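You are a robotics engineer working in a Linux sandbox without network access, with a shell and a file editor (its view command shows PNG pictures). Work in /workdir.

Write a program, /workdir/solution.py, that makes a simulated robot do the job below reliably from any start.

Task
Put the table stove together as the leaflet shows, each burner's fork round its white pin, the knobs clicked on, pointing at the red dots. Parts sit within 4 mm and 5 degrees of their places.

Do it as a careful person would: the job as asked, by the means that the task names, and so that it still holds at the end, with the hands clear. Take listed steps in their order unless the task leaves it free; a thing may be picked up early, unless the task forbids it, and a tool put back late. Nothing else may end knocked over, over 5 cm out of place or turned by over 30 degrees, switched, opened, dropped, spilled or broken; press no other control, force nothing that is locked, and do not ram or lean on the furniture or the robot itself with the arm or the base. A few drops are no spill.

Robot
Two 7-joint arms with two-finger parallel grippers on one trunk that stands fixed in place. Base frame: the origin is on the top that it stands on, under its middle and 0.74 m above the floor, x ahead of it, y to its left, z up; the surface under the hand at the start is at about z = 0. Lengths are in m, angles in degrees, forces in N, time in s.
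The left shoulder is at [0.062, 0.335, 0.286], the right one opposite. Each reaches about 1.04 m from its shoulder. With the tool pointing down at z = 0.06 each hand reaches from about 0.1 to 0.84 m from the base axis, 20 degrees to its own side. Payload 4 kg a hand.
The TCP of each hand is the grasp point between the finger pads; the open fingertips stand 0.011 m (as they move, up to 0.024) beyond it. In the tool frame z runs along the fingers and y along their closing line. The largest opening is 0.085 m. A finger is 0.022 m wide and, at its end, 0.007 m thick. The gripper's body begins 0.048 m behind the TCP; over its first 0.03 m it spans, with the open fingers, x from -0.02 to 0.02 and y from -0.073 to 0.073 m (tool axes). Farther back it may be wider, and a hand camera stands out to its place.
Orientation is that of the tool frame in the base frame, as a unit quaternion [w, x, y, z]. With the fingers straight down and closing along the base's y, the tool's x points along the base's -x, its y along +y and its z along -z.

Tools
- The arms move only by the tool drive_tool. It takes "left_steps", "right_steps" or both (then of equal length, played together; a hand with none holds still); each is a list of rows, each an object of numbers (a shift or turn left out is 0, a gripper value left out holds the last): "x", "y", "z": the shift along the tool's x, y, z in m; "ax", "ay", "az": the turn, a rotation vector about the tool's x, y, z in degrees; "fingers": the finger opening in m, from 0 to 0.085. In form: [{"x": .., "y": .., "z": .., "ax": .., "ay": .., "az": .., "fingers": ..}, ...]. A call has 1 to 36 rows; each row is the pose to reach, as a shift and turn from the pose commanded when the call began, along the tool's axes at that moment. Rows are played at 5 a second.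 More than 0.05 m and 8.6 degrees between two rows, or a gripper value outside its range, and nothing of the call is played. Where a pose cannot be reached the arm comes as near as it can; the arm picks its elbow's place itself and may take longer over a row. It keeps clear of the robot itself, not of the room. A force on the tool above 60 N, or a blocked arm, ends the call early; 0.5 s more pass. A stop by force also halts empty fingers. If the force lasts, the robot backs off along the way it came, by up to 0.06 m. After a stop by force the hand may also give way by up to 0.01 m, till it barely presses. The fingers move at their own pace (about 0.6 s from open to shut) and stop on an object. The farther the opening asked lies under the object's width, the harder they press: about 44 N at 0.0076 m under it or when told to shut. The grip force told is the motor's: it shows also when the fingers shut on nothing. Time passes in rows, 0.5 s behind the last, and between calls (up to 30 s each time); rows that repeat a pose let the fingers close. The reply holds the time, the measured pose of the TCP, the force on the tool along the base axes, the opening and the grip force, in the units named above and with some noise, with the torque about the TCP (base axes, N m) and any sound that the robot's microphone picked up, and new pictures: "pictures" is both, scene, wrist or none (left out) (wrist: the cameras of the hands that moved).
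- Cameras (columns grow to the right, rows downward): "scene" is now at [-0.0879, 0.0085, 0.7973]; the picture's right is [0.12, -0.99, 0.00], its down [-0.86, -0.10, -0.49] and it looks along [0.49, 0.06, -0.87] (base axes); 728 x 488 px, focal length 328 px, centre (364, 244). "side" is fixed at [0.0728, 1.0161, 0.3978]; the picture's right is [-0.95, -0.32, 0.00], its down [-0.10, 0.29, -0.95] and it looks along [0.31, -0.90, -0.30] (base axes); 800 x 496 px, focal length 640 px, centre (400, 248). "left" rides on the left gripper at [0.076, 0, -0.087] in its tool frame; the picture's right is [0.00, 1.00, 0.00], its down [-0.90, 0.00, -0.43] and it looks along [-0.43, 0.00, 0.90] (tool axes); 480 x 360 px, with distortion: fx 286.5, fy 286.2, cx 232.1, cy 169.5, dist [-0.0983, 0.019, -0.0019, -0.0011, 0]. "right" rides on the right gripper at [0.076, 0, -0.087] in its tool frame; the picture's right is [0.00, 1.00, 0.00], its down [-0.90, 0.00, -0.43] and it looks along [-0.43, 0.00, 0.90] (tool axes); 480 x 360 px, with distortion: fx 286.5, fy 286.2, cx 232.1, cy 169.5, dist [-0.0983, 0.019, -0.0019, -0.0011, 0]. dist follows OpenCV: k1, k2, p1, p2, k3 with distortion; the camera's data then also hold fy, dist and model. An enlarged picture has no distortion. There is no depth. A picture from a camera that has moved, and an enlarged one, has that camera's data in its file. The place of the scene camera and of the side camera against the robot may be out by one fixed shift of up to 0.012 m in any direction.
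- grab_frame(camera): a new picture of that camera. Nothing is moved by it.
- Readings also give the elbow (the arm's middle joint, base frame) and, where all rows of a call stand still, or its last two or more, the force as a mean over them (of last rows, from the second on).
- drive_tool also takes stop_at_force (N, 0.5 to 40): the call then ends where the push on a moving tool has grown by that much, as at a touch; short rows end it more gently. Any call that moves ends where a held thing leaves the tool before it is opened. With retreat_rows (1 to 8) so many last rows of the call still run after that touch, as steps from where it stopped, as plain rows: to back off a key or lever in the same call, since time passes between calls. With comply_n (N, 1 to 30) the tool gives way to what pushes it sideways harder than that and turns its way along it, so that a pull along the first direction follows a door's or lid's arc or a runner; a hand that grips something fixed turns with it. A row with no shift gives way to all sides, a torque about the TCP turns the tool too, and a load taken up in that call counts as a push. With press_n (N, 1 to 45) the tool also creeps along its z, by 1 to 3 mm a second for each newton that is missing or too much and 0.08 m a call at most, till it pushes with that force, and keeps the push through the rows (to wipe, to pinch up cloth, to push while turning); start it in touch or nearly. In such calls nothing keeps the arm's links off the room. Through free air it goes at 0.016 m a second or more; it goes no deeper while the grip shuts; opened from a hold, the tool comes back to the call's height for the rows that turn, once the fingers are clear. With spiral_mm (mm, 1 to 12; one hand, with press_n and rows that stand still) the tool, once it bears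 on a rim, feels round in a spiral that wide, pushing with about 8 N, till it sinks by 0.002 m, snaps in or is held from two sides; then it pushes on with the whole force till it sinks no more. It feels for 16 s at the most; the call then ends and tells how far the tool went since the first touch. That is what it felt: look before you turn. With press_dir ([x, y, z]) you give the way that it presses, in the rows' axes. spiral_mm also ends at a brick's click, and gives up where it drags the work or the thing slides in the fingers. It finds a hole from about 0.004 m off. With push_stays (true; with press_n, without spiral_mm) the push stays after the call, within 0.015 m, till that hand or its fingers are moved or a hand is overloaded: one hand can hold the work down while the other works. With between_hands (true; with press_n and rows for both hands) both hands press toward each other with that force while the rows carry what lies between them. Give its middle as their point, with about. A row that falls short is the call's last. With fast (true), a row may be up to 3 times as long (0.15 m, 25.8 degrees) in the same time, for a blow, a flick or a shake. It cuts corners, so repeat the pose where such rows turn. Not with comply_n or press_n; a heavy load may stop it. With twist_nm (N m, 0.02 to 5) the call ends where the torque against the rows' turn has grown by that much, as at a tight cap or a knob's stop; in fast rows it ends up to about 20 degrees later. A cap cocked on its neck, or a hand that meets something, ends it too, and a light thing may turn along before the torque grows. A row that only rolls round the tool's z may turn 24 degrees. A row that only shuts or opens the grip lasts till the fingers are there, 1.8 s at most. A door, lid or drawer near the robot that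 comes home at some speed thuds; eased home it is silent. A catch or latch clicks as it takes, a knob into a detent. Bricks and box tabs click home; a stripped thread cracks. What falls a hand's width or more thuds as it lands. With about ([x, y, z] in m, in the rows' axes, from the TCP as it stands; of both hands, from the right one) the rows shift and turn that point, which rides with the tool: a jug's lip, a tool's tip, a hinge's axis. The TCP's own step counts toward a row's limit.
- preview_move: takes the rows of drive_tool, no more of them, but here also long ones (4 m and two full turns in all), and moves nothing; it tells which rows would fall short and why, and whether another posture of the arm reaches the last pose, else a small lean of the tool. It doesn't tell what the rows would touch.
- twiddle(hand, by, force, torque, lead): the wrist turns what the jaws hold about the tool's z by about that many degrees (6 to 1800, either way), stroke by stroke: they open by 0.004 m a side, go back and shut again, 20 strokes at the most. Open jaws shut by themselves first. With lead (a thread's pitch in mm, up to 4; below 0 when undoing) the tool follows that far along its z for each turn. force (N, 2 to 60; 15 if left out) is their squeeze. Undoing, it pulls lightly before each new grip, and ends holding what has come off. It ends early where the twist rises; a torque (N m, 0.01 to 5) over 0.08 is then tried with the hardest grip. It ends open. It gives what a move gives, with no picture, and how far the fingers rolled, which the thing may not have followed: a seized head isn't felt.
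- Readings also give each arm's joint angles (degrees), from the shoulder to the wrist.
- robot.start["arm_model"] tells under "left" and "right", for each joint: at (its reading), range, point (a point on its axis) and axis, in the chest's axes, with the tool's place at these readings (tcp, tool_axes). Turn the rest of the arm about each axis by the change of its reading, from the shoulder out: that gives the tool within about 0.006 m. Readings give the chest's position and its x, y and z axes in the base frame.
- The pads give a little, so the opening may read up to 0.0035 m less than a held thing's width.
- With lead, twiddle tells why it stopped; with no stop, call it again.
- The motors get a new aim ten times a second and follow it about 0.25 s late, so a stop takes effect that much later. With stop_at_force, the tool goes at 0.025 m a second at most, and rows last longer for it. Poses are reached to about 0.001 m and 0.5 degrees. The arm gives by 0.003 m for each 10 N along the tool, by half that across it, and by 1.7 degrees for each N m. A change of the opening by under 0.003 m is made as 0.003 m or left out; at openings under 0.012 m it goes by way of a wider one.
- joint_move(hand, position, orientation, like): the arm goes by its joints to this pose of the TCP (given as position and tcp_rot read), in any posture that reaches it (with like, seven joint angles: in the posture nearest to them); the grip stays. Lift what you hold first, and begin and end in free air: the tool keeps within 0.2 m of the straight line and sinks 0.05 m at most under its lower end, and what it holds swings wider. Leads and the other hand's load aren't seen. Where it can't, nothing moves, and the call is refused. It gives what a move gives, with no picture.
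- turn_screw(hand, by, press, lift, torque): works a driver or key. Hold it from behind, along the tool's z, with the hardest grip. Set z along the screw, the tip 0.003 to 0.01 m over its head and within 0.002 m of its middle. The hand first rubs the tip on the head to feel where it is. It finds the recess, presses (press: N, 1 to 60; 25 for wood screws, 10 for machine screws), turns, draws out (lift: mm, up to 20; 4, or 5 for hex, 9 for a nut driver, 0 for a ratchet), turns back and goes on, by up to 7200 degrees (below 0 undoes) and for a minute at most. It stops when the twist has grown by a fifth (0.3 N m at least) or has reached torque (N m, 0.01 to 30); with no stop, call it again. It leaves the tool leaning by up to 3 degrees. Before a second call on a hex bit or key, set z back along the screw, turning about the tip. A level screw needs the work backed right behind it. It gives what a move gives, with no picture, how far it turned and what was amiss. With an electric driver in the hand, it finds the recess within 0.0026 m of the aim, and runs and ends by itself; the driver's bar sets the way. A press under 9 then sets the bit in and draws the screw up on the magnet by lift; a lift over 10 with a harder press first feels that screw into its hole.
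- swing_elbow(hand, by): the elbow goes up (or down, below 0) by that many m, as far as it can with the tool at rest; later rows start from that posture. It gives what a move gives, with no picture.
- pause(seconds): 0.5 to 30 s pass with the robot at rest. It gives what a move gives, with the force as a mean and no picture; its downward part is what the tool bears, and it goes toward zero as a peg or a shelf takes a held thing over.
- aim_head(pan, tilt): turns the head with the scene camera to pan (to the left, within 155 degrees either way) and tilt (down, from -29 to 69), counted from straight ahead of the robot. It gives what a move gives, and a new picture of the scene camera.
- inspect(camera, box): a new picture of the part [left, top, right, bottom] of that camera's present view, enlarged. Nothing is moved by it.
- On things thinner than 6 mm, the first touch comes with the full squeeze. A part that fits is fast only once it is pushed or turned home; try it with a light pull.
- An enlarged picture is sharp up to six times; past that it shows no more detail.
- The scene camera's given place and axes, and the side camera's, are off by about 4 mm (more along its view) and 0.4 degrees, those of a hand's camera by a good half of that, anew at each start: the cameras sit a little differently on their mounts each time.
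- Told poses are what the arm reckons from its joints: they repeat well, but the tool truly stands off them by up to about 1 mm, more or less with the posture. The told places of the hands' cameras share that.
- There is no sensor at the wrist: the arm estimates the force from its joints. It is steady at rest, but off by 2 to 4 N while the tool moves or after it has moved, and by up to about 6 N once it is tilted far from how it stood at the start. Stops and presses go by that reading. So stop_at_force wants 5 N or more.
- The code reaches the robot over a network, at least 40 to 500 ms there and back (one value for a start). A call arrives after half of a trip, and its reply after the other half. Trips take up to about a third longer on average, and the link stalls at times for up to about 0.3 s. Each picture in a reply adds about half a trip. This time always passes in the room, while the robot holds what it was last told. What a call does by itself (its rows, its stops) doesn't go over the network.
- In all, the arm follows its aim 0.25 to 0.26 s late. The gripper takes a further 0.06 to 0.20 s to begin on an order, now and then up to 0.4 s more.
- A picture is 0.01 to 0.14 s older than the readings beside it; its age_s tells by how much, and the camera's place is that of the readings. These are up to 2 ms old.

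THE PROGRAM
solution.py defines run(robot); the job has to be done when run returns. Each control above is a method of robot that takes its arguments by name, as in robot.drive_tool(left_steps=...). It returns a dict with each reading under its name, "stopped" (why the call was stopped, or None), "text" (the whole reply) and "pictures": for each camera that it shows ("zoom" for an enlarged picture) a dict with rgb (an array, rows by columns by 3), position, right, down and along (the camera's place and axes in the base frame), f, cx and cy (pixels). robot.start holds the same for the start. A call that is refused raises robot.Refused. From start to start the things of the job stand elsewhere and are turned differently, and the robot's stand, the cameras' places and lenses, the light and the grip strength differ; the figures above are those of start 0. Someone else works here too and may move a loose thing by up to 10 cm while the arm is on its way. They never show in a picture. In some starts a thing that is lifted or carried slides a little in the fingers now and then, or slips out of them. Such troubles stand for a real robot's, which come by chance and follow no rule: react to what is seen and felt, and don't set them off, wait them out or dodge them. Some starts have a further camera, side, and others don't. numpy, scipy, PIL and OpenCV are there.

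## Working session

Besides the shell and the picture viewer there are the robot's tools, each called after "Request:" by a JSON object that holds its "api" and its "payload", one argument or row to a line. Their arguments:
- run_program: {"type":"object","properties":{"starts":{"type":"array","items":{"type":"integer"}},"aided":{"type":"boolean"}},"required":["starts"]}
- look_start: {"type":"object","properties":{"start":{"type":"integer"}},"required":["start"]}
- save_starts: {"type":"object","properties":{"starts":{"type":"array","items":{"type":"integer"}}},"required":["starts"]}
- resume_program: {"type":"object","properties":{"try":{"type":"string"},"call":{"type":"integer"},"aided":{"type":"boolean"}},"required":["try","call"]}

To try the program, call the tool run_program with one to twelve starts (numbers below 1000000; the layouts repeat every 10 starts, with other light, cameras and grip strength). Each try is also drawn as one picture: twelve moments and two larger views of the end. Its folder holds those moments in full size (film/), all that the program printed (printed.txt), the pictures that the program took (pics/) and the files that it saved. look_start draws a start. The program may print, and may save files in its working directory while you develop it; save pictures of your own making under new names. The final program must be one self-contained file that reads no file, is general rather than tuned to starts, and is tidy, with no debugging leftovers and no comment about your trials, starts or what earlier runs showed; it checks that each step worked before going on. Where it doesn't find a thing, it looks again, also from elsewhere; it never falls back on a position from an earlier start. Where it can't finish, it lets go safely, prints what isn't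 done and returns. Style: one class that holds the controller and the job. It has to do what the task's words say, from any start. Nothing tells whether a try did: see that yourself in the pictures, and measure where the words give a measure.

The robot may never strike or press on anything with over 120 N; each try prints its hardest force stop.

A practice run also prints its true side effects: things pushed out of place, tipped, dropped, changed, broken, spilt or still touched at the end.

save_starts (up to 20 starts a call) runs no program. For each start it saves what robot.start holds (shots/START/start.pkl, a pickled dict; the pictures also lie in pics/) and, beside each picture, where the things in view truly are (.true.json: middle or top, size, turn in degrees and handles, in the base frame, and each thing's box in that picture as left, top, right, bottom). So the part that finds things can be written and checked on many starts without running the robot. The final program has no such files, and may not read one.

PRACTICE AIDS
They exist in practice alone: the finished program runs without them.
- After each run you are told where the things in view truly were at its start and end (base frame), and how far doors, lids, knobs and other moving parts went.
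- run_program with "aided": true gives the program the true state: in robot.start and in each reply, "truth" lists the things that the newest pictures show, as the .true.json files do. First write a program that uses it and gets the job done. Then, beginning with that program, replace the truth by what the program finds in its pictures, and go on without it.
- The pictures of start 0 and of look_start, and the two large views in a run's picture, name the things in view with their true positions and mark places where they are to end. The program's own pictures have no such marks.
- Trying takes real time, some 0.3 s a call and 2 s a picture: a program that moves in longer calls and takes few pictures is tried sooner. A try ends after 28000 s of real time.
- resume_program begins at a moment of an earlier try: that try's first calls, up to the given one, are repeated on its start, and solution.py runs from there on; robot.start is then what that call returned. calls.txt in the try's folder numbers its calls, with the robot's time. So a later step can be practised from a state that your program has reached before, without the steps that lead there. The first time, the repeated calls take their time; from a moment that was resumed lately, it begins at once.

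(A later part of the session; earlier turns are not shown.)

```bash
cd /workdir; cat src/c_ctl.py
```

```text
class StoveAssembly:
    """Drives the two arms and does the job."""

    def __init__(self, robot):
        self.robot = robot
        self.state = dict(robot.start)
        self.aim = {hand: self.tool(hand) for hand in HANDS}
        self.mount = {hand: np.eye(4) for hand in HANDS}
        self.stove = None
        self.parts = []
        self.held = None
        self.table = None
        self.lens = {}
        self.failed = []
        self.heard = ''
        self.room = [thing(shape('headroom', [block(700, 0, 550, 1500, 0, 265)], 999.), np.eye(4))]

    # ------------------------------------------------------------ readings

    def call(self, control, **arguments):
        reply = getattr(self.robot, control)(**arguments)
        self.state.update(reply)
        self.heard += ' '.join(line for line in reply['text'].splitlines() if line.startswith('heard'))
        return reply

    def tool(self, hand):
        w, x, y, z = self.state[hand + '_tcp_rot']
        pose = shift(*np.multiply(self.state[hand + '_position'], 1000))
        pose[:3, :3] = Rotation.from_quat([x, y, z, w]).as_matrix()
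        return pose

    def joints(self, hand):
        return JOINT_SIGNS[hand] * self.state[hand + '_joint angles']

    def opening(self, hand):
        return float(np.clip(1000 * self.state[hand + '_grip_width'], 0, WIDE_OPEN))

    def obstacles(self, hand, without=None):
        """All that this hand has to keep clear of. The other arm counts as parked once the stove is known."""
        other = HANDS[hand == 'left']
        arm = links(other, self.joints(other) if self.stove is None else PARKED[other])
        fixed = [thing(TRUNK, np.eye(4))] + [thing(COLUMN, shift(*SHOULDER[side][:2, 3])) for side in HANDS]
        loose = [part for part in self.parts if part is not without and not (self.held and part is self.held.part)]
        return self.room + [self.stove] * bool(self.stove) + fixed + loose + [thing(kind, pose) for kind, pose in zip(LINKS, arm)]

    # ------------------------------------------------------------ moving

    def route(self, hand, goal):
        """Postures to pass, such that moving the joints evenly from one to the next touches nothing."""
        start, balls, obstacles = self.joints(hand), hand_balls(self.opening(hand)), self.obstacles(hand)
        if self.held and self.held.hand == hand:
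            points = moved(self.held.pose, self.held.part.kind.points[::4])
            balls = np.vstack([balls, np.c_[points, 2 + abs(points[:, X]) / 4]])  # it may pivot in the fingers
        ends = np.array([start, goal])
        end_tools, end_gaps = links(hand, ends)[2], clearance(hand, ends, balls, obstacles)

        def raised(tool):
            rise, limit = grid((40., 90, 150, 230), (720., 420))
            wrist = (inv(SHOULDER[hand]) @ tool @ shift(z=-WRIST_TO_TOOL))[:3, 3]
            limit = np.minimum(limit, np.sqrt(np.maximum(715 ** 2 - (wrist[2] + rise) ** 2, 1)))
            pull = np.minimum(limit / length(wrist[:2]) - 1, 0)
            postures = joints_for(hand, shift(wrist[0] * pull, wrist[1] * pull, rise) @ tool)
            return [()] + [(tuple(q),) for q in np.unique(postures[np.isfinite(strain(postures))].round(1), axis=0)]

        @functools.cache
        def margin(a, b):
            """The least gap on a leg. What is close by at the route's ends may be so near them, too."""
            postures = np.linspace(a, b, int(way_length(a, b) / 8) + 3)
            away = length(links(hand, postures)[2][:, None, :3, 3] - end_tools[:, :3, 3])
            excused = (np.minimum(end_gaps, .6 * end_gaps) - 2 + .15 * np.maximum(away - 60, 0)[..., None]).min(1)
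            gaps = clearance(hand, postures, balls, obstacles)
            return gaps[gaps < excused].min(initial=np.inf)

        ways = [(tuple(start), *up, *down, tuple(goal)) for up in raised(end_tools[0]) for down in raised(end_tools[1])]
        ways.sort(key=lambda way: sum(way_length(a, b) + 30 for a, b in zip(way, way[1:])))
        for needed, way in itertools.product((18, 8), ways):
            legs = list(zip(way, way[1:]))
            if all(margin(*leg) > needed for leg in legs):
                return [q for a, b in legs for q in np.linspace(a, b, int(abs(a[0] - b[0]) / 65) + 2)[1:]]
        return None

    def travel(self, hand, goal):
        """Takes the tool to a pose through free air. Tells whether it got there."""
        other = HANDS[hand == 'left']
        if self.stove is not None and not self.parked(other) and not self.park(other):
            return False
        way = self.route(hand, joints_for(hand, goal))
        if way is None and abs(self.joints(hand)[2]) > 10:
            self.call('swing_elbow', hand=hand, by=.3)
            way = self.route(hand, joints_for(hand, goal))
        for joints in way or []:
            pose = links(hand, joints)[2]
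            x, y, z, w = Rotation.from_matrix(pose[:3, :3]).as_quat().tolist()
            try:
                reply = self.call('joint_move', hand=hand, position=(pose[:3, 3] / 1000).tolist(),
                                  orientation=[w, x, y, z], like=(JOINT_SIGNS[hand] * joints).tolist())
            except self.robot.Refused:
                return False
            if not self.arrived(hand, pose, reply):
                return False
        return way is not None

    def arrived(self, hand, goal, reply):
        """Takes note of how a move ended. A part that slips out interrupts whatever is being done."""
        miss = twist_of(inv(goal) @ self.tool(hand))
        self.aim[hand] = self.tool(hand) if reply['stopped'] else goal
        if self.held and self.held.hand == hand and (self.opening(hand) < 1.5 or 'left the tool' in str(reply['stopped'])):
            raise InterruptedError('the part has left the fingers')
        return not reply['stopped'] and length(miss[:3]) < 4 and length(miss[3:]) < 2

    def parked(self, hand):
        return length((self.tool(hand) - links(hand, PARKED[hand])[2])[:3, 3]) < 20

    def park(self, hand):
        return self.parked(hand) or self.travel(hand, links(hand, PARKED[hand])[2])

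    def slide(self, hand, goal, **options):
        """Moves the tool along a straight line. Tells whether it got there."""
        twist = twist_of(inv(self.aim[hand]) @ goal)
        count = int(max(length(twist[:3]) / 25, length(twist[3:]) / 6)) + 1
        rows = [dict(zip(('x', 'y', 'z', 'ax', 'ay', 'az'), (twist * ([.001] * 3 + [1] * 3) * (i + 1) / count).tolist()))
                for i in range(count)]
        return self.arrived(hand, goal, self.call('drive_tool', **{hand + '_steps': rows}, **options))

    def fingers(self, hand, opening):
        self.call('drive_tool', **{hand + '_steps': [{'fingers': opening / 1000}]})

    # ------------------------------------------------------------ looking

    def picture(self, hand, tiles):
        """The hand camera's whole view without distortion, pieced together from enlarged tiles."""
        whole = self.robot.start['pictures'][hand]
        size = np.array(whole['rgb'].shape[1::-1])
        pieces = []
        for corner in itertools.product(range(tiles), repeat=2):
            box = np.clip([size * corner // tiles - 12, size * np.add(corner, 1) // tiles + 12], 0, size)
            pieces.append(self.robot.inspect(camera=hand, box=box.ravel().tolist())['pictures']['zoom'])
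        if tiles == 1:
            return pieces[0]
        joined = dict(pieces[0], **{key: whole[key] * tiles for key in ('f', 'cx', 'cy')})
        total, weight = 0, 1e-6
        for piece in pieces:
            scale = joined['f'] / piece['f']
            place = np.c_[scale * np.eye(2), [joined[key] - .5 - scale * (piece[key] - .5) for key in ('cx', 'cy')]]
            inside = np.pad(np.ones(np.subtract(piece['rgb'].shape[:2], 2), np.uint8), 1)
            fade = cv2.warpAffine(cv2.distanceTransform(inside, cv2.DIST_C, 3), place, size * tiles)[..., None]
            total, weight = total + fade * cv2.warpAffine(piece['rgb'], place, size * tiles), weight + fade
        joined['rgb'] = (total / weight).round().astype(np.uint8)
        return joined

    def look(self, hand, tiles=1):
        """A view of the hand's camera, with the hand itself blanked out."""
        view, tool = view_of(self.picture(hand, tiles), self.mount[hand]), self.tool(hand)
        for side in (1, -1):
            *rows, knuckle = finger_sections(self.opening(hand), side)
            rows.append(np.vstack([knuckle + (3, 0, 3, 2), (0, 0, -72, 27)]))
            for pair in zip(rows, rows[1:]):
                balls = np.vstack(pair)
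                blank_out(view, np.c_[moved(tool, balls[:, :3]), balls[:, 3]])
        return view

    def screens(self, without=None):
        """The things that may hide a part from the hands' cameras."""
        things = [other for other in self.obstacles('left', without)
                  if other.kind not in LINKS and other.kind.name not in ('headroom', 'walls', 'table')]
        return things + ([thing(self.held.part.kind, self.tool(self.held.hand) @ self.held.pose)] if self.held else [])

    def survey(self):
        """Finds table, stove and leaflet with the head's camera."""
        if not all([self.park(hand) for hand in HANDS]) and not all(self.park(hand) for hand in HANDS):
            raise RuntimeError('the arms cannot be moved out of the view')
        views = []
        for pans in ((20, -20), (0,), (45, -45)):
            views += [view_of(self.call('aim_head', pan=pan, tilt=60)['pictures']['scene'], np.eye(4)) for pan in pans]
            self.table = find_table(views)
            if self.table is None:
                continue
            corners = moved(self.table.pose, np.array([(*self.table.half * signs, 0) for signs in itertools.product((1, -1), repeat=2)]))
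            area = (*corners[:, :2].min(0) + 150, *corners[:, :2].max(0) - 150)
            stoves = [settle(view, STOVE, pose, 8, steps(4, 2)) for view in views for pose in candidates(view, STOVE, area, 0, 4)]
            stove = max(stoves, key=lambda found: found.evidence, default=None)
            if stove is None or stove.share < .55:
                continue
            leaflet = max((find_leaflet(view, self.table, [stove]) for view in views), key=lambda found: found.evidence)
            if leaflet.share > .6:
                break
        else:
            raise RuntimeError('the table with stove and leaflet is not in sight')
        deep, wide = self.table.half
        walls = [block(deep + 490, 0, 500, 2000, 0, 2000)] + [block(0, side * (wide + 595), 2000, 500, 0, 2000)
                                                              for side in (1, -1) if side * self.table.pose[1, 3] + wide > 620]
        self.stove = stove
        self.room = [leaflet, thing(shape('walls', walls, 999.), self.table.pose),
                     thing(shape('table', [block(0, 0, deep, wide, -50, 0)], 999.), self.table.pose),
                     thing(shape('headroom', [block(0, 0, deep, wide, 0, TABLE_LEAD)], 999.), self.table.pose)]

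    def vantages(self, hand, targets, span):
        """Free tool poses from which the hand's camera looks at one of the targets, with postures and costs."""
        if hand not in self.lens:
            lens = self.lens[hand] = self.look(hand)
            lens.pose = inv(self.tool(hand)) @ lens.pose
        index, angle, lean = grid(np.arange(len(targets)), np.arange(0, 360, 30), (-10, 5, 20, 30))
        poses = turn(Z, angle) @ FINGERS_DOWN @ turn(Y, lean)
        focus = (self.lens[hand].pose @ shift(y=-.06 * span, z=span))[:3, 3]
        poses[:, :3, 3] = targets[index] - poses[:, :3, :3] @ focus
        joints = joints_for(hand, poses)
        cost = strain(joints)
        free = np.isfinite(cost)
        free[free] = clearance(hand, joints[free], hand_balls(WIDE_OPEN), self.obstacles(hand)).min(-1) > 25
        return poses[free], joints[free], cost[free]

    def look_from(self, options, tiles):
        """The view from the cheapest of these options (cost, hand, tool pose) that the arm gets to, or None."""
        for _, hand, tool in sorted(options, key=lambda option: option[0])[:5]:
            if self.travel(hand, tool):
                self.open_to(hand, WIDE_OPEN)
                return self.look(hand, tiles)
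        return None

    def look_at(self, point, earlier, span=290):
        """A slanting view of a point from another side than the earlier ones, or None."""
        options = []
        for hand in HANDS:
            tools, joints, cost = self.vantages(hand, point + np.array([(0, 0, 0), (0, 0, 25)]), span)
            rays = unit((tools @ self.lens[hand].pose)[:, :3, 3] - point)
            cost += self.effort(hand, joints) + 2 * tools[:, Z, X] + self.parked(hand)
            for view in earlier:
                cost += 6 * np.exp(6 * (rays @ unit(view.pose[:3, 3] - point) - 1))
            for other in self.screens():
                local = inv(other.pose)
                cost += 4 * pierced(other.kind.prisms, moved(local, point + 40 * rays), rays @ local[:3, :3].T, 0, span - 40)
            options += zip(cost, itertools.repeat(hand), tools)
        return self.look_from(options, 2)

    def look_round(self, point, earlier=()):
        """The earlier views and up to three more of a point."""
        views = list(earlier)
        for _ in range(3):
            views += filter(None, [self.look_at(point, views)])
        return views

    def calibrate(self, hand):
        """Finds how the hand's camera truly sits, and where the stove is, from views all round the stove."""
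        views, poses = [], []
        for roll, span, aside in ((-115, 250, -70), (-40, 340, 30), (40, 230, -60), (115, 270, 70),
                                  (0, 300, 0), (-140, 330, 0), (140, 330, 0), (-80, 300, 0)):
            tools, joints, cost = self.vantages(hand, moved(self.stove.pose, np.c_[aside + steps(30, 30), (-20, 0, -20), [70] * 3]), span)
            view = self.look_from(zip(cost + abs(joints[:, 6] - roll) / 20 + 2 * tools[:, Z, X], itertools.repeat(hand), tools), 1)
            if view is not None:
                found = settle(view, STOVE, self.stove.pose, 20, steps(2, 1))
                found = refined([view], STOVE, found.pose, (4, 4, 4, .5, .5, 1), (4, 2, 1.2, 1))
                if found.share > .55:
                    views.append(view)
                    poses.append(found.pose)
            if len(views) < 4:
                continue
            start = level(poses[0] @ pose_of(np.mean([twist_of(inv(poses[0]) @ pose) for pose in poses], 0)))
            stove, mount, corrected = adjust(views, STOVE, lambda x: (start @ pose_of(x[:6]), pose_of(x[6:])),
                                             (4, 4, .3, 0, 0, 1, 3, 3, 4, .25, .25, .2), (6, 4, 2, 1.2, 1))
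            if sighting(corrected, STOVE, stove).share > .55:
                self.stove.pose, self.mount[hand] = stove, self.mount[hand] @ mount
                return
        raise RuntimeError(f'the {hand} camera does not find the stove')

    def table_cells(self, pitch, margin, stove_too=False):
        """Points of the table top, at least `margin` from its edge and from the fixed things on it."""
        x, y = grid(*[steps(half - margin - pitch / 2, pitch) for half in self.table.half])
        cells = moved(self.table.pose, np.c_[x, y, 0 * x])
        for other in self.screens():
            if other.kind not in PARTS and not (stove_too and other is self.stove):
                cells = cells[distance(other.kind.prisms, moved(inv(other.pose), cells)) > margin]
        return cells

    def loose(self, kind=None):
        """The known parts, or those of one kind, that are neither fitted nor in a hand."""
        return [part for part in self.parts
                if part.station is None and kind in (None, part.kind) and not (self.held and part is self.held.part)]

    def missing(self):
        """The kinds of which fewer are known than the stove needs."""
        return [kind for kind in PARTS
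                if sum(part.kind is kind for part in self.parts) < sum(needed is kind for needed, _ in LEAFLET_ORDER)]

    def take_stock(self, view):
        """Brings the list of the parts that stand on the table up to date with a view."""
        fixed = [other for other in self.screens() if other not in filter(standing, self.loose())]
        doubted = []
        for part in filter(standing, self.loose()):
            points = moved(part.pose, part.kind.points[::5])
            if in_sight(view, points, self.screens(part)).mean() > .75 and pixel_size(view, points).max() < 1.3:
                found = recognise(view, part.kind, part.pose, 6, self.screens(part))
                if found is None:
                    doubted.append(part)
                elif found.pixel < 1.3 * part.pixel or apart(found.pose, part.pose) > 3:
                    vars(part).update(vars(found), serial=part.serial)
        cells = self.table_cells(20, 0)
        cells = cells[in_sight(view, cells, fixed) & (pixel_size(view, cells) < 1.3)]
        if not len(cells) or not (doubted or self.missing()):
            return
        area = (*cells[:, :2].min(0), *cells[:, :2].max(0))
        for found in parts_in(view, PARTS, area, fixed):
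            if found.pixel > 1.3 or length(cells - found.pose[:3, 3]).min() > 40:
                continue
            rivals = [part for part in self.loose() if overlap(part, found)]
            if any(part not in doubted and (part in fixed or part.kind is found.kind or part.evidence > found.evidence)
                   for part in rivals):
                continue
            self.parts = [part for part in self.parts if part not in rivals]
            if found.kind not in self.missing():
                old = min(filter(standing, self.loose(found.kind)), default=None,
                          key=lambda part: (part not in doubted, apart(part.pose, found.pose)))
                if old is None or (old not in doubted and found.share < min(old.share, .8)):
                    continue
                self.parts.remove(old)
            self.parts.append(found)

    def search(self, wanted, near=None, looks=12):
        """Looks the table over, where it has been seen least, until none of the wanted kinds is missing."""
        cells = self.table_cells(30, 10)
        unseen = np.ones(len(cells)) if near is None else .03 + np.exp(-(length(cells - near[:3, 3]) / 200) ** 2)
        lookouts = {}
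        for hand in HANDS:
            tools, joints, cost = self.vantages(hand, self.table_cells(110, 0), 400)
            lens, points = self.lens[hand], moved(inv(tools), cells)
            covered = (lookup(cv2.erode(lens.free, np.ones((25, 25))), pixels(lens, points)) > 0) & (pixel_size(lens, points) < 2)
            lookouts[hand] = tools, joints, covered, 1 / (4 + cost)
        for _ in range(looks):
            if not any(kind in wanted for kind in self.missing()):
                return True
            gains = {hand: covered @ unseen * worth / (1 + self.effort(hand, joints))
                     for hand, (_, joints, covered, worth) in lookouts.items()}
            hand = max(HANDS, key=lambda hand: gains[hand].max(initial=0))
            (tools, joints, covered, worth), best = lookouts[hand], gains[hand].argmax()
            worth[way_length(joints, joints[best]) < 120] *= .2
            if self.travel(hand, tools[best]):
                self.open_to(hand, WIDE_OPEN)
                view = self.look(hand, 2)
                self.take_stock(view)
                unseen[covered[best]] *= np.where(in_sight(view, cells[covered[best]], self.screens()), .04, .6)
        return not any(kind in wanted for kind in self.missing())

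    def open_to(self, hand, opening):
        if abs(self.opening(hand) - opening) > 3:
            self.fingers(hand, opening)

    # ------------------------------------------------------------ planning

    def effort(self, hand, joints):
        """What it costs to get this hand from where it is to the postures."""
        return way_length(joints, self.joints(hand)) / 1500 + .3 * (not self.parked(HANDS[hand == 'left']))

    def rate(self, hand, part, tools, lead, opening, from_here=False):
        """What it costs to grip or release the part with the tool at these poses; infinite where it cannot be."""
        flat = tools.reshape(-1, 4, 4)
        joints = joints_for(hand, np.stack([flat, flat @ shift(z=-20), shift(z=lead + SPARE) @ flat, flat @ HOVER], 1))
        cost = strain(joints).max(1) + (self.effort(hand, joints[:, 3]) if from_here else 0)
        cost[np.ptp(joints[..., 4], axis=1) > 50] = np.inf
        for side, pose in self.failed:
            cost += 3 * (side == hand) * (length((flat - pose)[:, :3].reshape(-1, 12) * np.tile((60, 60, 60, 1), 3)) < 55)
        able = np.isfinite(cost)
        obstacles = [other for other in self.obstacles(hand, part) if other.kind.name != 'headroom']
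        near = np.array([other.kind in PARTS or other.kind is STOVE or other.kind.name == 'table' for other in obstacles])
        gaps = clearance(hand, joints[able], hand_balls(opening), obstacles).min(1) - np.where(near, .8, 8)
        cost[able] += np.where(gaps < 0, np.inf, 2 * np.clip(1 - gaps / 10, 0, 1) ** 2).sum(1)
        return cost.reshape(tools.shape[:-2])

    def seat(self, kind, station):
        return self.stove.pose @ shift(STATIONS[station]) @ shift(*kind.seat)

    def free_spots(self, part):
        """Poses on the table at which the part may be set down."""
        cells = self.table_cells(35, part.kind.radius + 25)
        room = np.full(len(cells), 60.)
        for other in self.loose():
            if other is not part:
                reach = length(other.kind.points[:, :2]).max() + length(part.kind.points[:, :2]).max()
                room = np.minimum(room, length(cells[:, :2] - other.pose[:2, 3]) - reach)
        return shift(*cells[room > 15].T)

    def plan(self, part, station):
        """The best way to grip the part: for its seat, for a spot where it can be gripped anew, or to put it aside."""
        kind, ways = part.kind, same_ways(part.kind)[:, None]
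        grips, awkward = grips_for(kind)
        picks = {hand: self.rate(hand, part, part.pose @ ways @ grips, TABLE_LEAD, kind.opening, True) + awkward for hand in HANDS}
        plans = []

        def offer(hand, grips, cost, width=kind.width, opening=kind.opening, station=None, spot=None):
            plans.append(SimpleNamespace(cost=cost.min(), hand=hand, grip=grips.reshape(-1, 4, 4)[cost.argmin()],
                                         width=width, opening=opening, station=station, spot=spot))

        def best():
            return min(plans, key=lambda plan: plan.cost)

        if station is None:
            for hand in HANDS:
                offer(hand, ways @ grips, picks[hand])
            return best()
        puts = {hand: self.rate(hand, part, self.seat(kind, station) @ ways @ grips, kind.lead, kind.opening).min(0) for hand in HANDS}
        for hand in HANDS:
            offer(hand, ways @ grips, picks[hand] + puts[hand], station=station)
        if best().cost > RELAY_COST + 2.5:
            spots = self.free_spots(part)
            spots = spots[np.argsort(apart(spots, part.pose) + apart(spots, self.seat(kind, station))
                                     + 2 * np.maximum(*[abs(apart(spots, SHOULDER[hand]) - 470) for hand in HANDS]))[:40]]
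            spots = (spots[:, None] @ turn(Z, np.arange(0, 360 / max(kind.fold, 1), 30 if kind.fold else 360))).reshape(-1, 1, 1, 4, 4)

            def at_spots(hand, cost):
                few = np.argsort(cost)[:4]
                return few, self.rate(hand, part, spots @ ways[::1 if kind.fold else 2] @ grips[few], TABLE_LEAD, kind.opening).min(1) + cost[few]

            onward = np.min([at_spots(hand, puts[hand] + awkward)[1].min(1, initial=np.inf) for hand in HANDS], 0)
            for hand in HANDS if len(spots) else ():
                few, cost = at_spots(hand, picks[hand].min(0))
                cost = cost + onward[:, None] + RELAY_COST
                spot, grip = np.unravel_index(cost.argmin(), cost.shape)
                offer(hand, ways[picks[hand][:, few[grip]].argmin()] @ grips[few[grip]], cost.min(), spot=spots[spot, 0, 0])
        if best().cost > RIGHTING_COST and kind.waist and tilt_of(part.pose) > 10:
            grips, awkward = righting_grips(kind, part.pose)
            width, opening = 2 * kind.radius, 2 * kind.radius + 14
            for hand in HANDS if len(grips) else ():
                cost = self.rate(hand, part, part.pose @ grips, TABLE_LEAD, opening, True)
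                offer(hand, grips, cost + awkward + RIGHTING_COST, width, opening)
        return best()
```

```bash
cd /workdir; cat src/d_job.py
```

```text
    # ------------------------------------------------------------ picking

    def pick(self, part, station):
        """Takes the part up, measuring it on the way. Tells whether it is in the hand."""
        plan, measured = self.plan(part, station), False
        for _ in range(4):
            if not np.isfinite(plan.cost):
                return False
            hand, tool = plan.hand, part.pose @ plan.grip
            away = twist_of(inv(self.tool(hand)) @ tool @ HOVER)
            if measured and length(away[:3]) < 25 and length(away[3:]) < 12:
                break
            self.open_to(hand, plan.opening)
            if not self.travel(hand, tool @ HOVER):
                self.failed.append((hand, tool))
                return False
            view = self.look(hand)
            self.take_stock(view)
            if part not in self.parts:
                return False
            measured = self.measure(part, 4, view)
            if not measured and length((tool - part.pose @ plan.grip)[:3, 3]) < 25:
                self.failed.append((hand, tool))
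                self.lose(part, False)
                return False
            plan = self.plan(part, station)
        else:
            return False
        self.open_to(hand, plan.opening)
        closing_in = self.slide(hand, tool @ shift(z=-40)) and self.measure(part, 2, self.look(hand))
        tool = part.pose @ plan.grip
        if closing_in and self.slide(hand, tool @ shift(z=-22)) and self.slide(hand, tool, stop_at_force=9):
            self.fingers(hand, 0)
            if abs(self.opening(hand) - plan.width) < (3.2 if plan.width < 20 else 4.5):
                self.held = SimpleNamespace(part=part, pose=inv(plan.grip), settled=inv(plan.grip), **vars(plan))
                self.find_in_hand(self.look(hand))
                self.slide(hand, shift(z=TABLE_LEAD + 10) @ tool)
                return True
            self.fingers(hand, plan.opening)
        self.slide(hand, tool @ HOVER)
        if closing_in:
            self.failed.append((hand, tool))
            self.lose(part, True)
        return False

    def measure(self, part, reach, view):
        """Takes a loose part's pose from a fresh view. Tells whether it may still be about where it was thought."""
        found = recognise(view, part.kind, part.pose, reach, self.screens(part))
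        if found is not None:
            vars(part).update(vars(found), serial=part.serial)
        return found is not None or not standing(part)

    def find_in_hand(self, view):
        """Measures how the held part sits between the fingers, where it may have slid or pivoted. Tells whether it could."""
        held, kind, tool = self.held, self.held.part.kind, self.tool(self.held.hand)
        pose, pinch = tool @ held.settled, tool @ shift(z=fingertip(held.width) - 5)
        for reach, pitch, tips, sags in ((5, 1, 0, 4.5), (13.5, 1.5, 55, 9)):
            along, deep = grid(steps(reach, pitch), steps(.6 * reach, pitch))
            slides, twists = (pinch @ shift(along, 0, deep) @ inv(pinch))[:, None], turn(Z, steps(12 * (kind in BURNERS), 2))
            tip, sag = grid(steps(tips, 2.5), steps(sags * (kind is PAN), 1.5))
            tries = [best_of(view, kind, tipped, (slides @ tipped @ twists).reshape(-1, 4, 4), pitch)
                     for tipped in pinch @ turn(Y, tip) @ turn(X, sag) @ inv(pinch) @ pose]
            reaches = 3, 2, 1.2, .8, .6
            unmoved = refined([view], kind, pose, (2, .7, .5, 1.5, 2, 1), reaches, pivot=pinch)
            found = max((refined([view], kind, start, (3, .7, 2, 2, 3, 1), reaches, pivot=pinch)
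                         for _, start in sorted(tries, key=lambda attempt: -attempt[0])[:6]), key=lambda fit: fit.evidence)
            if found.share < unmoved.share + .1:
                found = unmoved
            if found.share > .5:
                held.pose = inv(tool) @ found.pose
                held.settled = held.settled if found is unmoved else held.pose
                return True
        return False

    # ------------------------------------------------------------ placing

    def find_stove(self, view):
        """Takes the stove's pose from the view, if enough of it shows. A knob is aimed by its ring, too."""
        kind = STOVE_WITH_RINGS if self.held.part.kind is KNOB else STOVE
        screens = [other for other in self.screens() if other is not self.stove]
        _, likeliest = best_of(view, kind, self.stove.pose, shift(*grid(steps(5, .5), steps(5, .5))) @ self.stove.pose, 1, screens)
        found = max((refined([view], kind, start, (1.2, 1.2, 0, 0, 0, .15), (2, 1.2, 1), screens) for start in (self.stove.pose, likeliest)),
                    key=lambda fit: fit.evidence)
        for reach, turns in ((16, steps(6, 1.5)), (100, steps(20, 4))):
            if found.share < .4 and found.count > 60:
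                found = settle(view, kind, self.stove.pose, reach, turns, screens)
        if found.share > .5 and found.count > 24:
            change = found.pose @ inv(self.stove.pose)
            self.stove.pose = found.pose
            for part in self.parts:
                if part.station is not None:
                    part.pose = change @ part.pose

    def bring_over(self, places, lead):
        """Carries the held part to above the handiest of these poses. Returns that pose, or None."""
        held, places = self.held, places.reshape(-1, 4, 4)
        tools = places @ inv(held.pose)
        joints = joints_for(held.hand, tools)
        cost = self.rate(held.hand, held.part, tools, lead, held.opening, True) + apart(tools, self.stove.pose) / 300
        for _ in range(8):
            if not np.isfinite(cost).any():
                break
            best = cost.argmin()
            if self.travel(held.hand, shift(z=lead + SPARE) @ tools[best]):
                return places[best]
            cost[way_length(joints, joints[best]) < 100] = np.inf
        return None

    def can_let_go(self, tool, lead):
        return np.isfinite(self.rate(self.held.hand, self.held.part, tool[None], lead, self.held.opening)[0])

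    def lower(self, tool):
        """Lowers the held part until it bears. Returns how far above the aim that is."""
        self.slide(self.held.hand, shift(z=-4) @ tool, stop_at_force=7)
        return self.tool(self.held.hand)[Z, 3] - tool[Z, 3]

    def click_on(self, tool):
        """Pushes the held knob down its spindle. Tells whether it was heard to click."""
        hand, self.heard = self.held.hand, ''
        if self.lower(tool) > 9:
            return False
        for force in (28, 38):
            if 'snap' not in self.heard:
                self.slide(hand, shift(z=-force / 2.3) @ tool, stop_at_force=force)
                self.slide(hand, self.tool(hand))
        return 'snap' in self.heard

    def set_on_stove(self, station):
        """Fits the held part, aiming by where one picture shows both it and the stove. Tells whether it did."""
        held, hand, kind = self.held, self.held.hand, self.held.part.kind
        for _ in range(3):
            place = self.bring_over(self.seat(kind, station) @ same_ways(kind), kind.lead)
            if place is None:
                break
            on_stove = inv(self.stove.pose) @ place
            for _ in range(4):
                view = self.look(hand)
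                known = self.find_in_hand(view)
                self.find_stove(view)
                place = self.stove.pose @ on_stove
                tool = place @ inv(held.pose)
                change = twist_of(inv(self.aim[hand] @ held.pose) @ shift(z=kind.lead) @ place)
                ready = known and self.can_let_go(tool, kind.lead)
                if not ready or (length(change[:3]) < 1 and length(change[3:]) < 1.2):
                    break
                self.slide(hand, shift(z=kind.lead) @ tool)
            above = self.aim[hand]
            if ready and (self.click_on(tool) if kind is KNOB else self.lower(tool) < 3):
                self.let_go(place)
                return True
            self.slide(hand, shift(z=SPARE) @ above)
            self.failed.append((hand, tool))
        return False

    def set_on_table(self, places):
        """Sets the held part down at one of these poses. Tells whether it did."""
        held, hand = self.held, self.held.hand
        for _ in range(3):
            place = self.bring_over(places, TABLE_LEAD)
            if place is None:
                break
            planned, view = place @ inv(held.pose), self.look(hand)
            self.find_in_hand(view)
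            self.take_stock(view)
            tool = place @ inv(held.pose) if self.can_let_go(place @ inv(held.pose), TABLE_LEAD) else planned
            if self.can_let_go(tool, TABLE_LEAD) and not any(overlap(thing(held.part.kind, place), other) for other in self.loose()):
                if self.slide(hand, shift(z=TABLE_LEAD) @ tool) and self.lower(tool) < 15:
                    self.let_go(place)
                    return True
                self.slide(hand, shift(z=TABLE_LEAD + SPARE) @ planned)
            self.failed.append((hand, planned))
        return False

    def let_go(self, pose):
        """Opens the fingers and draws them back from the part, which is now taken to have this pose."""
        held, self.held = self.held, None
        self.fingers(held.hand, held.opening)
        held.part.pose = pose
        for back in (25, 75):
            self.slide(held.hand, self.aim[held.hand] @ shift(z=-back))

    def let_go_here(self):
        """Lowers the held part onto whatever is under it, and lets go."""
        held, self.held = self.held, None
        self.slide(held.hand, shift(z=-self.tool(held.hand)[Z, 3]) @ self.tool(held.hand), stop_at_force=7)
        self.held = held
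        self.let_go(self.tool(held.hand) @ held.pose)

    def put_aside(self):
        """Sets the held part on the table as nearly upright as the arm allows, or else the way it lay."""
        part, line = self.held.part, self.held.pose[Y, :3]
        spots = self.free_spots(part)[:, None] @ turn(Z, np.arange(0, 360, 20))
        slants = [pose_of([(0, 0, 0, *line * slant * side) for side in (1, -1)]) for slant in (0, 20, 35, 48, 57, STEEPEST)]
        for poses in slants + [shift(*-part.pose[:3, 3]) @ part.pose[None]]:
            if self.set_on_table(spots[:, :, None] @ shift(z=-moved(poses, part.kind.points)[..., Z].min(1)) @ poses):
                break
        else:
            self.let_go_here()
        self.lose(part, not standing(part))

    # ------------------------------------------------------------ finding again

    def lose(self, part, fallen):
        """Forgets where a part is and looks for it anew; a fallen one may lie any way up."""
        self.parts.remove(part)
        if fallen or not self.search([part.kind], part.pose, 5):
            self.find_fallen(part.kind, middle_of(part))

    def find_fallen(self, kind, near):
        """Looks from several sides for a part that may lie any way up, first near a point and then farther off."""
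        cells, readings = self.table_cells(25, 30, stove_too=True), []
        for count in itertools.count():
            away = length(cells[:, :2] - near[:2])
            centre = cells[abs(away - away.min() - 70 * bool(count)).argmin()]
            cells = cells[length(cells - centre) > 105]
            on_stove = distance(STOVE.prisms, moved(inv(self.stove.pose), centre[None]))[0] < 10
            views = self.look_round(centre + (0, 0, 80 * on_stove))
            found = fallen_part(views, kind, centre, 115, self.screens())
            if found:
                found = fallen_part(self.look_round(middle_of(found), views), kind, middle_of(found), 15, self.screens())
            readings += filter(None, [found])
            if (found and found.share > .6) or (readings and count >= 4) or not len(cells):
                self.parts += sorted(readings, key=lambda part: part.share)[-1:]
                return

    def at_seat(self, pose, kind, station):
        miss = twist_of(inv(self.seat(kind, station)) @ pose)
        turned = (miss[5] + 180 / kind.fold) % (360 / kind.fold) - 180 / kind.fold if kind.fold else 0
        return length(miss[:2]) < 3.8 and abs(miss[2]) < 2.8 and tilt_of(pose) < 5 and abs(turned) < (8 if kind in BURNERS else 5)

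    def sits_right(self, part, views):
        """Whether the views bear out that a fitted part is at its seat, as far as it shows."""
        kind = part.kind
        found = refined(views, kind, part.pose, (2, 2, 1, 1, 1, 2 * bool(kind.fold)), (2.5, 1.5, 1, .7), self.screens(part))
        if found.count <= 20 * len(views):
            return True
        coloured = kind not in CAPS + FLAME_RINGS or sum(colour_fits(view, kind, found.pose) for view in views) >= len(views) / 2
        return found.share > .4 and coloured and self.at_seat(found.pose, kind, part.station)

    def review(self):
        """Checks the fitted parts from the top down, and looks for those that are not at their seats."""
        for station, x in enumerate(STATIONS):
            parts = sorted((part for part in self.parts if part.station == station), key=lambda part: -PARTS.index(part.kind))
            views = self.look_round((self.stove.pose @ shift(x, -45, 90))[:3, 3]) if parts else []
            for part in parts:
                if not self.sits_right(part, views) and not self.sits_right(part, self.look_round(middle_of(part))):
                    self.lose(part, True)

    # ------------------------------------------------------------ the job

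    def fitted(self, kind, station):
        return any(part.kind is kind and part.station == station for part in self.parts)

    def blocker(self, part):
        """The nearest other part that can be lifted away, if one is near enough to be in the fingers' way."""
        gaps = [(distance(other.kind.prisms, moved(inv(other.pose), middle_of(part)[None]))[0], other.serial, other)
                for other in self.parts if other is not part and (other.station is None or other.kind is SUPPORT)]
        gap, _, other = min(gaps, default=(np.inf, 0, None))
        return other if gap < part.kind.radius + 70 else None

    def carry(self, part, station):
        """Takes a part to its seat at the station, or at least to a better place on the table."""
        part.station = None
        try:
            if not self.pick(part, station):
                return
            held = self.held
            if held.station is None:
                if held.spot is None or not self.set_on_table(held.spot @ same_ways(part.kind)):
                    self.put_aside()
                return
            if self.set_on_stove(station):
                part.station = station
                if self.sits_right(part, [self.look(held.hand)]):
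                    return
            else:
                self.put_aside()
        except InterruptedError:
            held, self.held = self.held, None
            part.pose = self.tool(held.hand) @ held.pose
            self.slide(held.hand, shift(z=30) @ self.tool(held.hand))
            self.lose(part, True)
            if min(apart(part.pose, self.seat(PAN, side)) for side in (0, 1)) > 220:
                return
        self.review()

    def work_on(self, kind, station):
        """One attempt to bring a part of this kind nearer to its seat."""
        if not self.loose(kind) and not self.search([kind]):
            raise RuntimeError(f'the {kind.name} is not to be found')
        for part in self.loose(kind):
            if self.at_seat(part.pose, kind, station):
                part.station = station
                return
        over = [part for part in self.parts
                if part.station == station and part.kind.seat[Y] == kind.seat[Y] and PARTS.index(part.kind) > PARTS.index(kind)]
        if over:
            return self.carry(max(over, key=lambda part: PARTS.index(part.kind)), None)
        cost, _, part = min((self.plan(part, station).cost, part.serial, part) for part in self.loose(kind))
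        if not np.isfinite(cost):
            blocker, station = self.blocker(part), None
            if blocker is None:
                raise RuntimeError(f'the {kind.name} lies out of reach')
            self.carry(blocker, None)
        if part in self.parts:
            self.carry(part, station)

    def to_do(self):
        return [step for step in LEAFLET_ORDER if not self.fitted(*step)]

    def run(self):
        try:
            self.survey()
            for hand in HANDS:
                self.calibrate(hand)
            self.search(PARTS)
            attempts = []
            while self.to_do():
                step = self.to_do()[0]
                if attempts.count(step) >= MOST_ATTEMPTS:
                    raise RuntimeError(f'the {step[0].name} could not be fitted')
                attempts.append(step)
                self.work_on(*step)
                if not self.to_do():
                    self.review()
            print('The stove is put together.')
        except (RuntimeError, self.robot.Refused) as trouble:
            print(f'Stopped: {trouble}. Not fitted:', ', '.join(kind.name for kind, _ in self.to_do()))
        if self.held:
            self.let_go_here()
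        for hand in HANDS:
            self.park(hand)


def run(robot):
    StoveAssembly(robot).run()
```

```bash
cd /workdir; cat dev/log.py dev/drop.py tmp/par.py dev/odd.sh dev/brief.sh dev/ov.py
```

```text
def run(robot):
    import pickle, time, functools, traceback
    np.set_printoptions(precision=1, suppress=True, linewidth=200)
    log = open('log.txt', 'w', buffering=1); T0 = time.time(); N = dict(pic=0, call=0, depth=0)
    G = globals(); C = StoveAssembly
    def yaw(T): return np.degrees(np.arctan2(T[1, 0], T[0, 0]))
    def d(o):
        if isinstance(o, np.ndarray) and o.shape == (4, 4): return f"<{o[0,3]:.1f} {o[1,3]:.1f} {o[2,3]:.1f} y{yaw(o):.1f} t{min(tilt_of(o),180-tilt_of(o)):.1f}>"
        if isinstance(o, np.ndarray): return f'array{o.shape}'
        if isinstance(o, SimpleNamespace):
            if hasattr(o, 'prisms'): return o.name
            if hasattr(o, 'kind'): return f"{o.kind.name}{d(o.pose)}" + (f"s{o.share:.2f}n{o.count}" if hasattr(o, 'share') else '')
            if hasattr(o, 'grip'): return f"plan {o.hand} c{o.cost:.1f} lean{np.degrees(np.arctan2(o.grip[2,0],-o.grip[2,2])):.0f} w{o.width:.0f} st{o.station} spot{d(o.spot)}"
            return 'view' if hasattr(o, 'rgb') else 'ns'
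        if isinstance(o, (list, tuple)): return '[' + ','.join(d(x) for x in o[:16]) + ']'
        if isinstance(o, float): return f'{o:.1f}'
        return str(o)[:60]
    def say(*a): print(f"{time.time()-T0:4.0f} c{N['call']} " + ' ' * N['depth'] + ' '.join(map(str, a)), file=log)
    G['say'], G['d'] = say, d
    class R:
        Refused = robot.Refused; start = robot.start
        def __getattr__(s, n):
            def f(**k):
                N['call'] += 1
                try: r = getattr(robot, n)(**k)
                except robot.Refused as e: N['call'] -= 1; say('REFUSED', n, e); raise
                if n in ('drive_tool', 'joint_move'):
                    ex = [l[:150] for l in r['text'].split('\n') if l and not l.startswith(('left_', 'right_', 'chest', 'head pan', 't:', 'left joints', 'right joints', 'truth')) and 'changed by as much' not in l]
                    if ex: say('!!', n, ex)
                N['truth'] = r.get('truth', N.get('truth'))
                return r
            return f
    def wrap(name, extra=None, pre=False):
        if not hasattr(C, name): return
        f = getattr(C, name)
        def g(s, *a, **k):
            if pre: say('>', name, *map(d, a))
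            N['depth'] += 1; N['last'] = None
            try: r = f(s, *a, **k)
            finally: N['depth'] -= 1
            say(name, *map(d, a), k or '', '->', d(r), extra(s, a) if extra else '')
            return r
        setattr(C, name, g)
    sight = G['sighting']
    def sg(*a, **k): N['last'] = r = sight(*a, **k); return r
    G['sighting'] = sg
    last = lambda s, a: d(N['last'])
    def moved_to(s, a):
        e = twist_of(inv(a[1]) @ s.tool(a[0])); return f"err{(s.tool(a[0]) - a[1])[:3,3]} {length(e[3:]):.1f} q{s.joints(a[0]).round().astype(int)} F{s.state[a[0]+'_contact_force']} w{s.opening(a[0]):.1f}"
    look = C.look
    def lk(s, hand, *a):
        pic = s.picture
        def keep(*b): N['p'] = pic(*b); return N['p']
        s.picture = keep; v = look(s, hand, *a); del s.picture; N['pic'] += 1
        pickle.dump(dict(pic=N['p'], hand=hand, tool=s.tool(hand), w=s.opening(hand), mount=s.mount[hand], stove=s.stove and s.stove.pose,
                         parts=[(p.kind.name, p.pose, p.station) for p in s.parts], room=[(o.kind.name, o.pose) for o in s.room],
                         held=s.held and (s.held.part.kind.name, s.held.pose, s.parts.index(s.held.part)), truth=N.get('truth')), open(f"v{N['pic']:03d}.pkl", 'wb'))
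        say('look', hand, N['pic']); return v
    C.look = lk
    for n in ('travel', 'slide'): wrap(n, moved_to)
    wrap('fingers', lambda s, a: f"w{s.opening(a[0]):.1f}")
    wrap('survey', lambda s, a: d([s.stove] + s.room[:1]) + str(s.table and s.table.half))
    wrap('calibrate', lambda s, a: d(s.stove.pose) + str(twist_of(s.mount[a[0]]).round(2).tolist()))
    wrap('take_stock', lambda s, a: 'missing ' + d(s.missing()))
    wrap('search', lambda s, a: d(s.parts))
    for n in ('measure', 'sits_right', 'find_stove'): wrap(n, last)
    wrap('look_at'); wrap('carry', None, True)
    fp = G['fallen_part']
    def fpl(V, k, c, r, o):
        f = fp(V, k, c, r, o); say('fallen_part', len(V), k.name, c.round(), r, '->', d(f), f and (f'T{tilt_of(f.pose):.0f}' + G['vs_truth'](k, f.pose))); return f
    G['fallen_part'] = fpl
    fih = C.find_in_hand
    def fh(s, v): N['was'] = s.held.pose; return fih(s, v)
    C.find_in_hand = fh
    def vs_truth(kind, pose):
        T = [t for t in N.get('truth') or [] if t['name'] == kind.name]
        if not T: return ''
        c = (pose @ shift(0, 5.5 * (kind in BURNERS), kind.high[2] / 2))[:3, 3]
        t = min(T, key=lambda t: length(1000 * np.array(t['centre']) - c)); e = c - 1000 * np.array(t['centre'])
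        dy = (yaw(pose) - t['yaw'] + 180 / max(kind.fold, 1)) % (360 / max(kind.fold, 1)) - 180 / max(kind.fold, 1)
        return f" E{e}" + (f"dy{dy:.0f}" if kind.fold else '') + f" tt{t['tilt']}/{tilt_of(pose):.0f}" + (' OFF' if length(e[:2]) > 2.2 or (kind.fold and abs(dy) > 3) else '')
    G['vs_truth'] = vs_truth
    wrap('find_in_hand', lambda s, a: f"s{N['last'].share:.2f} change{(s.held.pose - N['was'])[:3,3]}{twist_of(s.held.pose @ inv(N['was']))[3:]}" + vs_truth(s.held.part.kind, s.tool(s.held.hand) @ s.held.pose))
    for n in ('plan', 'lower', 'click_on', 'pick', 'set_on_stove', 'set_on_table', 'put_aside', 'blocker', 'find_fallen', 'review'): wrap(n)
    wrap('lose', None, True)
    wrap('work_on', None, True)
    if 'experiment' in G: experiment(C, N, say)
    s = C(R())
    try: s.run()
    finally: print('real', round(time.time() - T0), 'pics', N['pic'])


def experiment(C, N, say):
    """dev only: drops parts on purpose"""
    pick = C.pick; dropped = []; R = {}
    def g(s, part, station):
        if not R: R['r'] = np.random.default_rng(int(s.robot.start['pictures']['left']['rgb'].sum()) % 99991)
        rng = R['r']; ok = pick(s, part, station); kind = part.kind
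        key = (kind.name, station)
        if not ok or station is None or key in dropped or s.held.station is None: return ok
        dropped.append(key)
        if rng.random() > (P_SMALL if kind.radius < 60 else P_BIG): return ok
        hand = s.held.hand; T = s.tool(hand); on_stove = rng.random() < P_STOVE
        for _ in range(60):
            if on_stove: P = moved(s.stove.pose, np.array([[rng.uniform(-170, 170), rng.uniform(-140, 80), rng.uniform(175, 220) + kind.tip]]))[0]
            else: P = T[:3, 3] * (1, 1, 0) + (rng.uniform(-80, 80), rng.uniform(-80, 80), rng.uniform(110, 150) + kind.tip)
            lean = rng.uniform(-25, 25) if kind.radius > 60 or on_stove else rng.uniform(*LEAN)
            G = turn(Z, rng.uniform(0, 360)) @ FINGERS_DOWN @ turn(Y, lean) @ turn(X, rng.uniform(-10, 10)); G[:3, 3] = P
            if (abs(moved(inv(s.table.pose), P[None])[0, :2]) < s.table.half - 130).all() and strain(joints_for(hand, G)) < 1.5 and s.travel(hand, G): break
        say('DROP', kind.name, s.tool(hand)[:3, 3].round(), 'stove' if on_stove else '', round(lean))
        s.call('drive_tool', **{hand + '_steps': [dict(fingers=.085)]}); s.call('pause', seconds=1.5)
        raise InterruptedError
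    C.pick = g
P_SMALL, P_BIG, P_STOVE, LEAN = .55, 0, 0, (55, 90)
#!/bin/sh
# usage: odd.sh runprefix   (only the unusual lines)
for r in /workdir/runs/$1*; do echo "== ${r##*/}"; grep -E -e "-> False|lose|fallen_part|put_aside|blocker|REFUSED|Error|!!|jump|OFF" $r/log.txt | grep -v -E "stop_at_force|heard: snap|find_in_hand.*True.*change\[ ?-?[01]\.[0-9]* +-?[01]\.[0-9]* +-?[01]\.[0-9]* ?\]|^ *[0-9]+ c[0-9]+ +lose " | sed -E 's/ view//; s/ +/ /g; s/^ ?[0-9]+ //; s/(measure [a-z]+) .* -> /\1 -> /; s/(pick|plan) ([a-z ]+)<[^>]*>[^ ]*/\1 \2/' | cut -c1-${2:-170}; done
#!/bin/sh
# usage: brief.sh run [from-call] [to-call]
awk -v a=${2:-0} -v b=${3:-99999} '{c=substr($2,2)+0} c>=a && c<=b' /workdir/runs/$1/log.txt | grep -v -E " look |look_at .*-> view|(travel|slide) .*-> True|fingers .* [1-9][0-9]* +->|> fit_part|take_stock .* missing \[\]" | sed -E 's/ view//; s/ +/ /g; s/^ ?[0-9]+ //; s/(measure [a-z]+) .* -> /\1 -> /; s/(pick|plan) ([a-z ]+)<[^>]*>[^ ]*/\1 \2/' | cut -c1-190
# usage: ov.py run cols width crop  call[:part-substring] ...
import sys; sys.path.insert(0,'/workdir/dev')
from viz import *
import re
def pics(run):
    return {int(m[1]):int(m[2]) for m in re.finditer(r' c(\d+) +look \w+ (\d+)',open(f'/workdir/runs/{run}/log.txt').read())}
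def at(run,c):
    P=pics(run); return loadv(run,P[max(k for k in P if k<=c)])
if __name__=='__main__':
    run,cols,w,crop=sys.argv[1],*map(int,sys.argv[2:5]); ims=[]
    for a in sys.argv[5:]:
        c,_,name=a.partition(":"); r,_,c=c.rpartition("@"); S,v=at(run+r,int(c)); T=things_of(S)
        if name:
            tool=S.d['tool']; sel=sorted([t for t in T if name.replace('_',' ') in t.kind.name],key=lambda t:length(t.pose[:3,3]-tool[:3,3]))[:1]
            print(a,desc(sighting([v],sel[0].kind,sel[0].pose)))
            ims.append(draw(v,sel,max(3,round(w/crop/2)) if crop else 3,crop=crop*max(3,round(w/crop/2)) if crop else None,gain=1.8))
        else: ims.append(draw(v,T+[S.stove],2))
    show(ims,cols,w)
```

```bash
cd /workdir; grep -n -E "DROP|!!" runs/019_start54/log.txt | grep -v "heard: snap" | cut -c1-230 | grep -v stop_at_force | head -40; echo; cat runs/019_start54/printed.txt; ls runs/019_start54 | grep -v pkl
```

```text
217: 241 c145   DROP large flame ring [544. 581. 141.]  76
218: 242 c146   !! drive_tool ['heard: thud']
304: 432 c212   DROP small flame ring [ 594. -427.  125.]  57
305: 433 c213   !! drive_tool ['heard: thud']
625: 736 c406   DROP gas knob [139. 520. 129.]  84
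626: 737 c407   !! drive_tool ['heard: thud']
751:1056 c535     !! drive_tool ['stops so far: 1, the hardest at 70 N', 'stopped in row 14 (left hand): the force on the tool passed its limit at 70 N (the readings are from after the stop); the commanded pose is now the me']
753:1057 c536     !! drive_tool ['stops so far: 2, the hardest at 77 N', 'stopped in row 4 (left hand): the force on the tool passed its limit at 77 N (the readings are from after the stop); the commanded pose is now the mea']
791:1072 c564        !! joint_move ['stops so far: 2, the hardest at 77 N']
792:1073 c565        !! joint_move ['stops so far: 2, the hardest at 77 N']
794:1073 c566        !! drive_tool ['stops so far: 2, the hardest at 77 N']
798:1075 c571        !! joint_move ['stops so far: 2, the hardest at 77 N']
802:1078 c576        !! joint_move ['stops so far: 2, the hardest at 77 N']
803:1079 c577        !! joint_move ['stops so far: 2, the hardest at 77 N']
808:1156 c582        !! joint_move ['stops so far: 2, the hardest at 77 N']
812:1160 c587        !! joint_move ['stops so far: 2, the hardest at 77 N']
816:1164 c592        !! joint_move ['stops so far: 2, the hardest at 77 N']
821:1251 c597        !! joint_move ['stops so far: 2, the hardest at 77 N']
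825:1254 c602        !! joint_move ['stops so far: 2, the hardest at 77 N']
829:1258 c607        !! joint_move ['stops so far: 2, the hardest at 77 N']
834:1281 c612        !! joint_move ['stops so far: 2, the hardest at 77 N']
838:1285 c617        !! joint_move ['stops so far: 2, the hardest at 77 N']
842:1288 c622        !! joint_move ['stops so far: 2, the hardest at 77 N']
847:1328 c627        !! joint_move ['stops so far: 2, the hardest at 77 N']
851:1332 c632        !! joint_move ['stops so far: 2, the hardest at 77 N']
855:1335 c637        !! joint_move ['stops so far: 2, the hardest at 77 N']
860:1353 c642        !! joint_move ['stops so far: 2, the hardest at 77 N']
861:1354 c643        !! joint_move ['stops so far: 2, the hardest at 77 N']
865:1356 c648        !! joint_move ['stops so far: 2, the hardest at 77 N']
866:1357 c649        !! joint_move ['stops so far: 2, the hardest at 77 N']
870:1359 c654        !! joint_move ['stops so far: 2, the hardest at 77 N']
894:1413 c659        !! joint_move ['stops so far: 2, the hardest at 77 N']
895:1414 c660        !! joint_move ['stops so far: 2, the hardest at 77 N']
899:1416 c665        !! joint_move ['stops so far: 2, the hardest at 77 N']
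900:1417 c666        !! joint_move ['stops so far: 2, the hardest at 77 N']
904:1420 c671        !! joint_move ['stops so far: 2, the hardest at 77 N']
909:1468 c676        !! joint_move ['stops so far: 2, the hardest at 77 N']
913:1471 c681        !! joint_move ['stops so far: 2, the hardest at 77 N']
917:1475 c686        !! joint_move ['stops so far: 2, the hardest at 77 N']
922:1508 c691        !! joint_move ['stops so far: 2, the hardest at 77 N']

Stopped: the gas knob is not to be found. Not fitted: gas knob
real 2809 pics 239
calls.txt
film
film.png
log.txt
pics
printed.txt
solution.py
```

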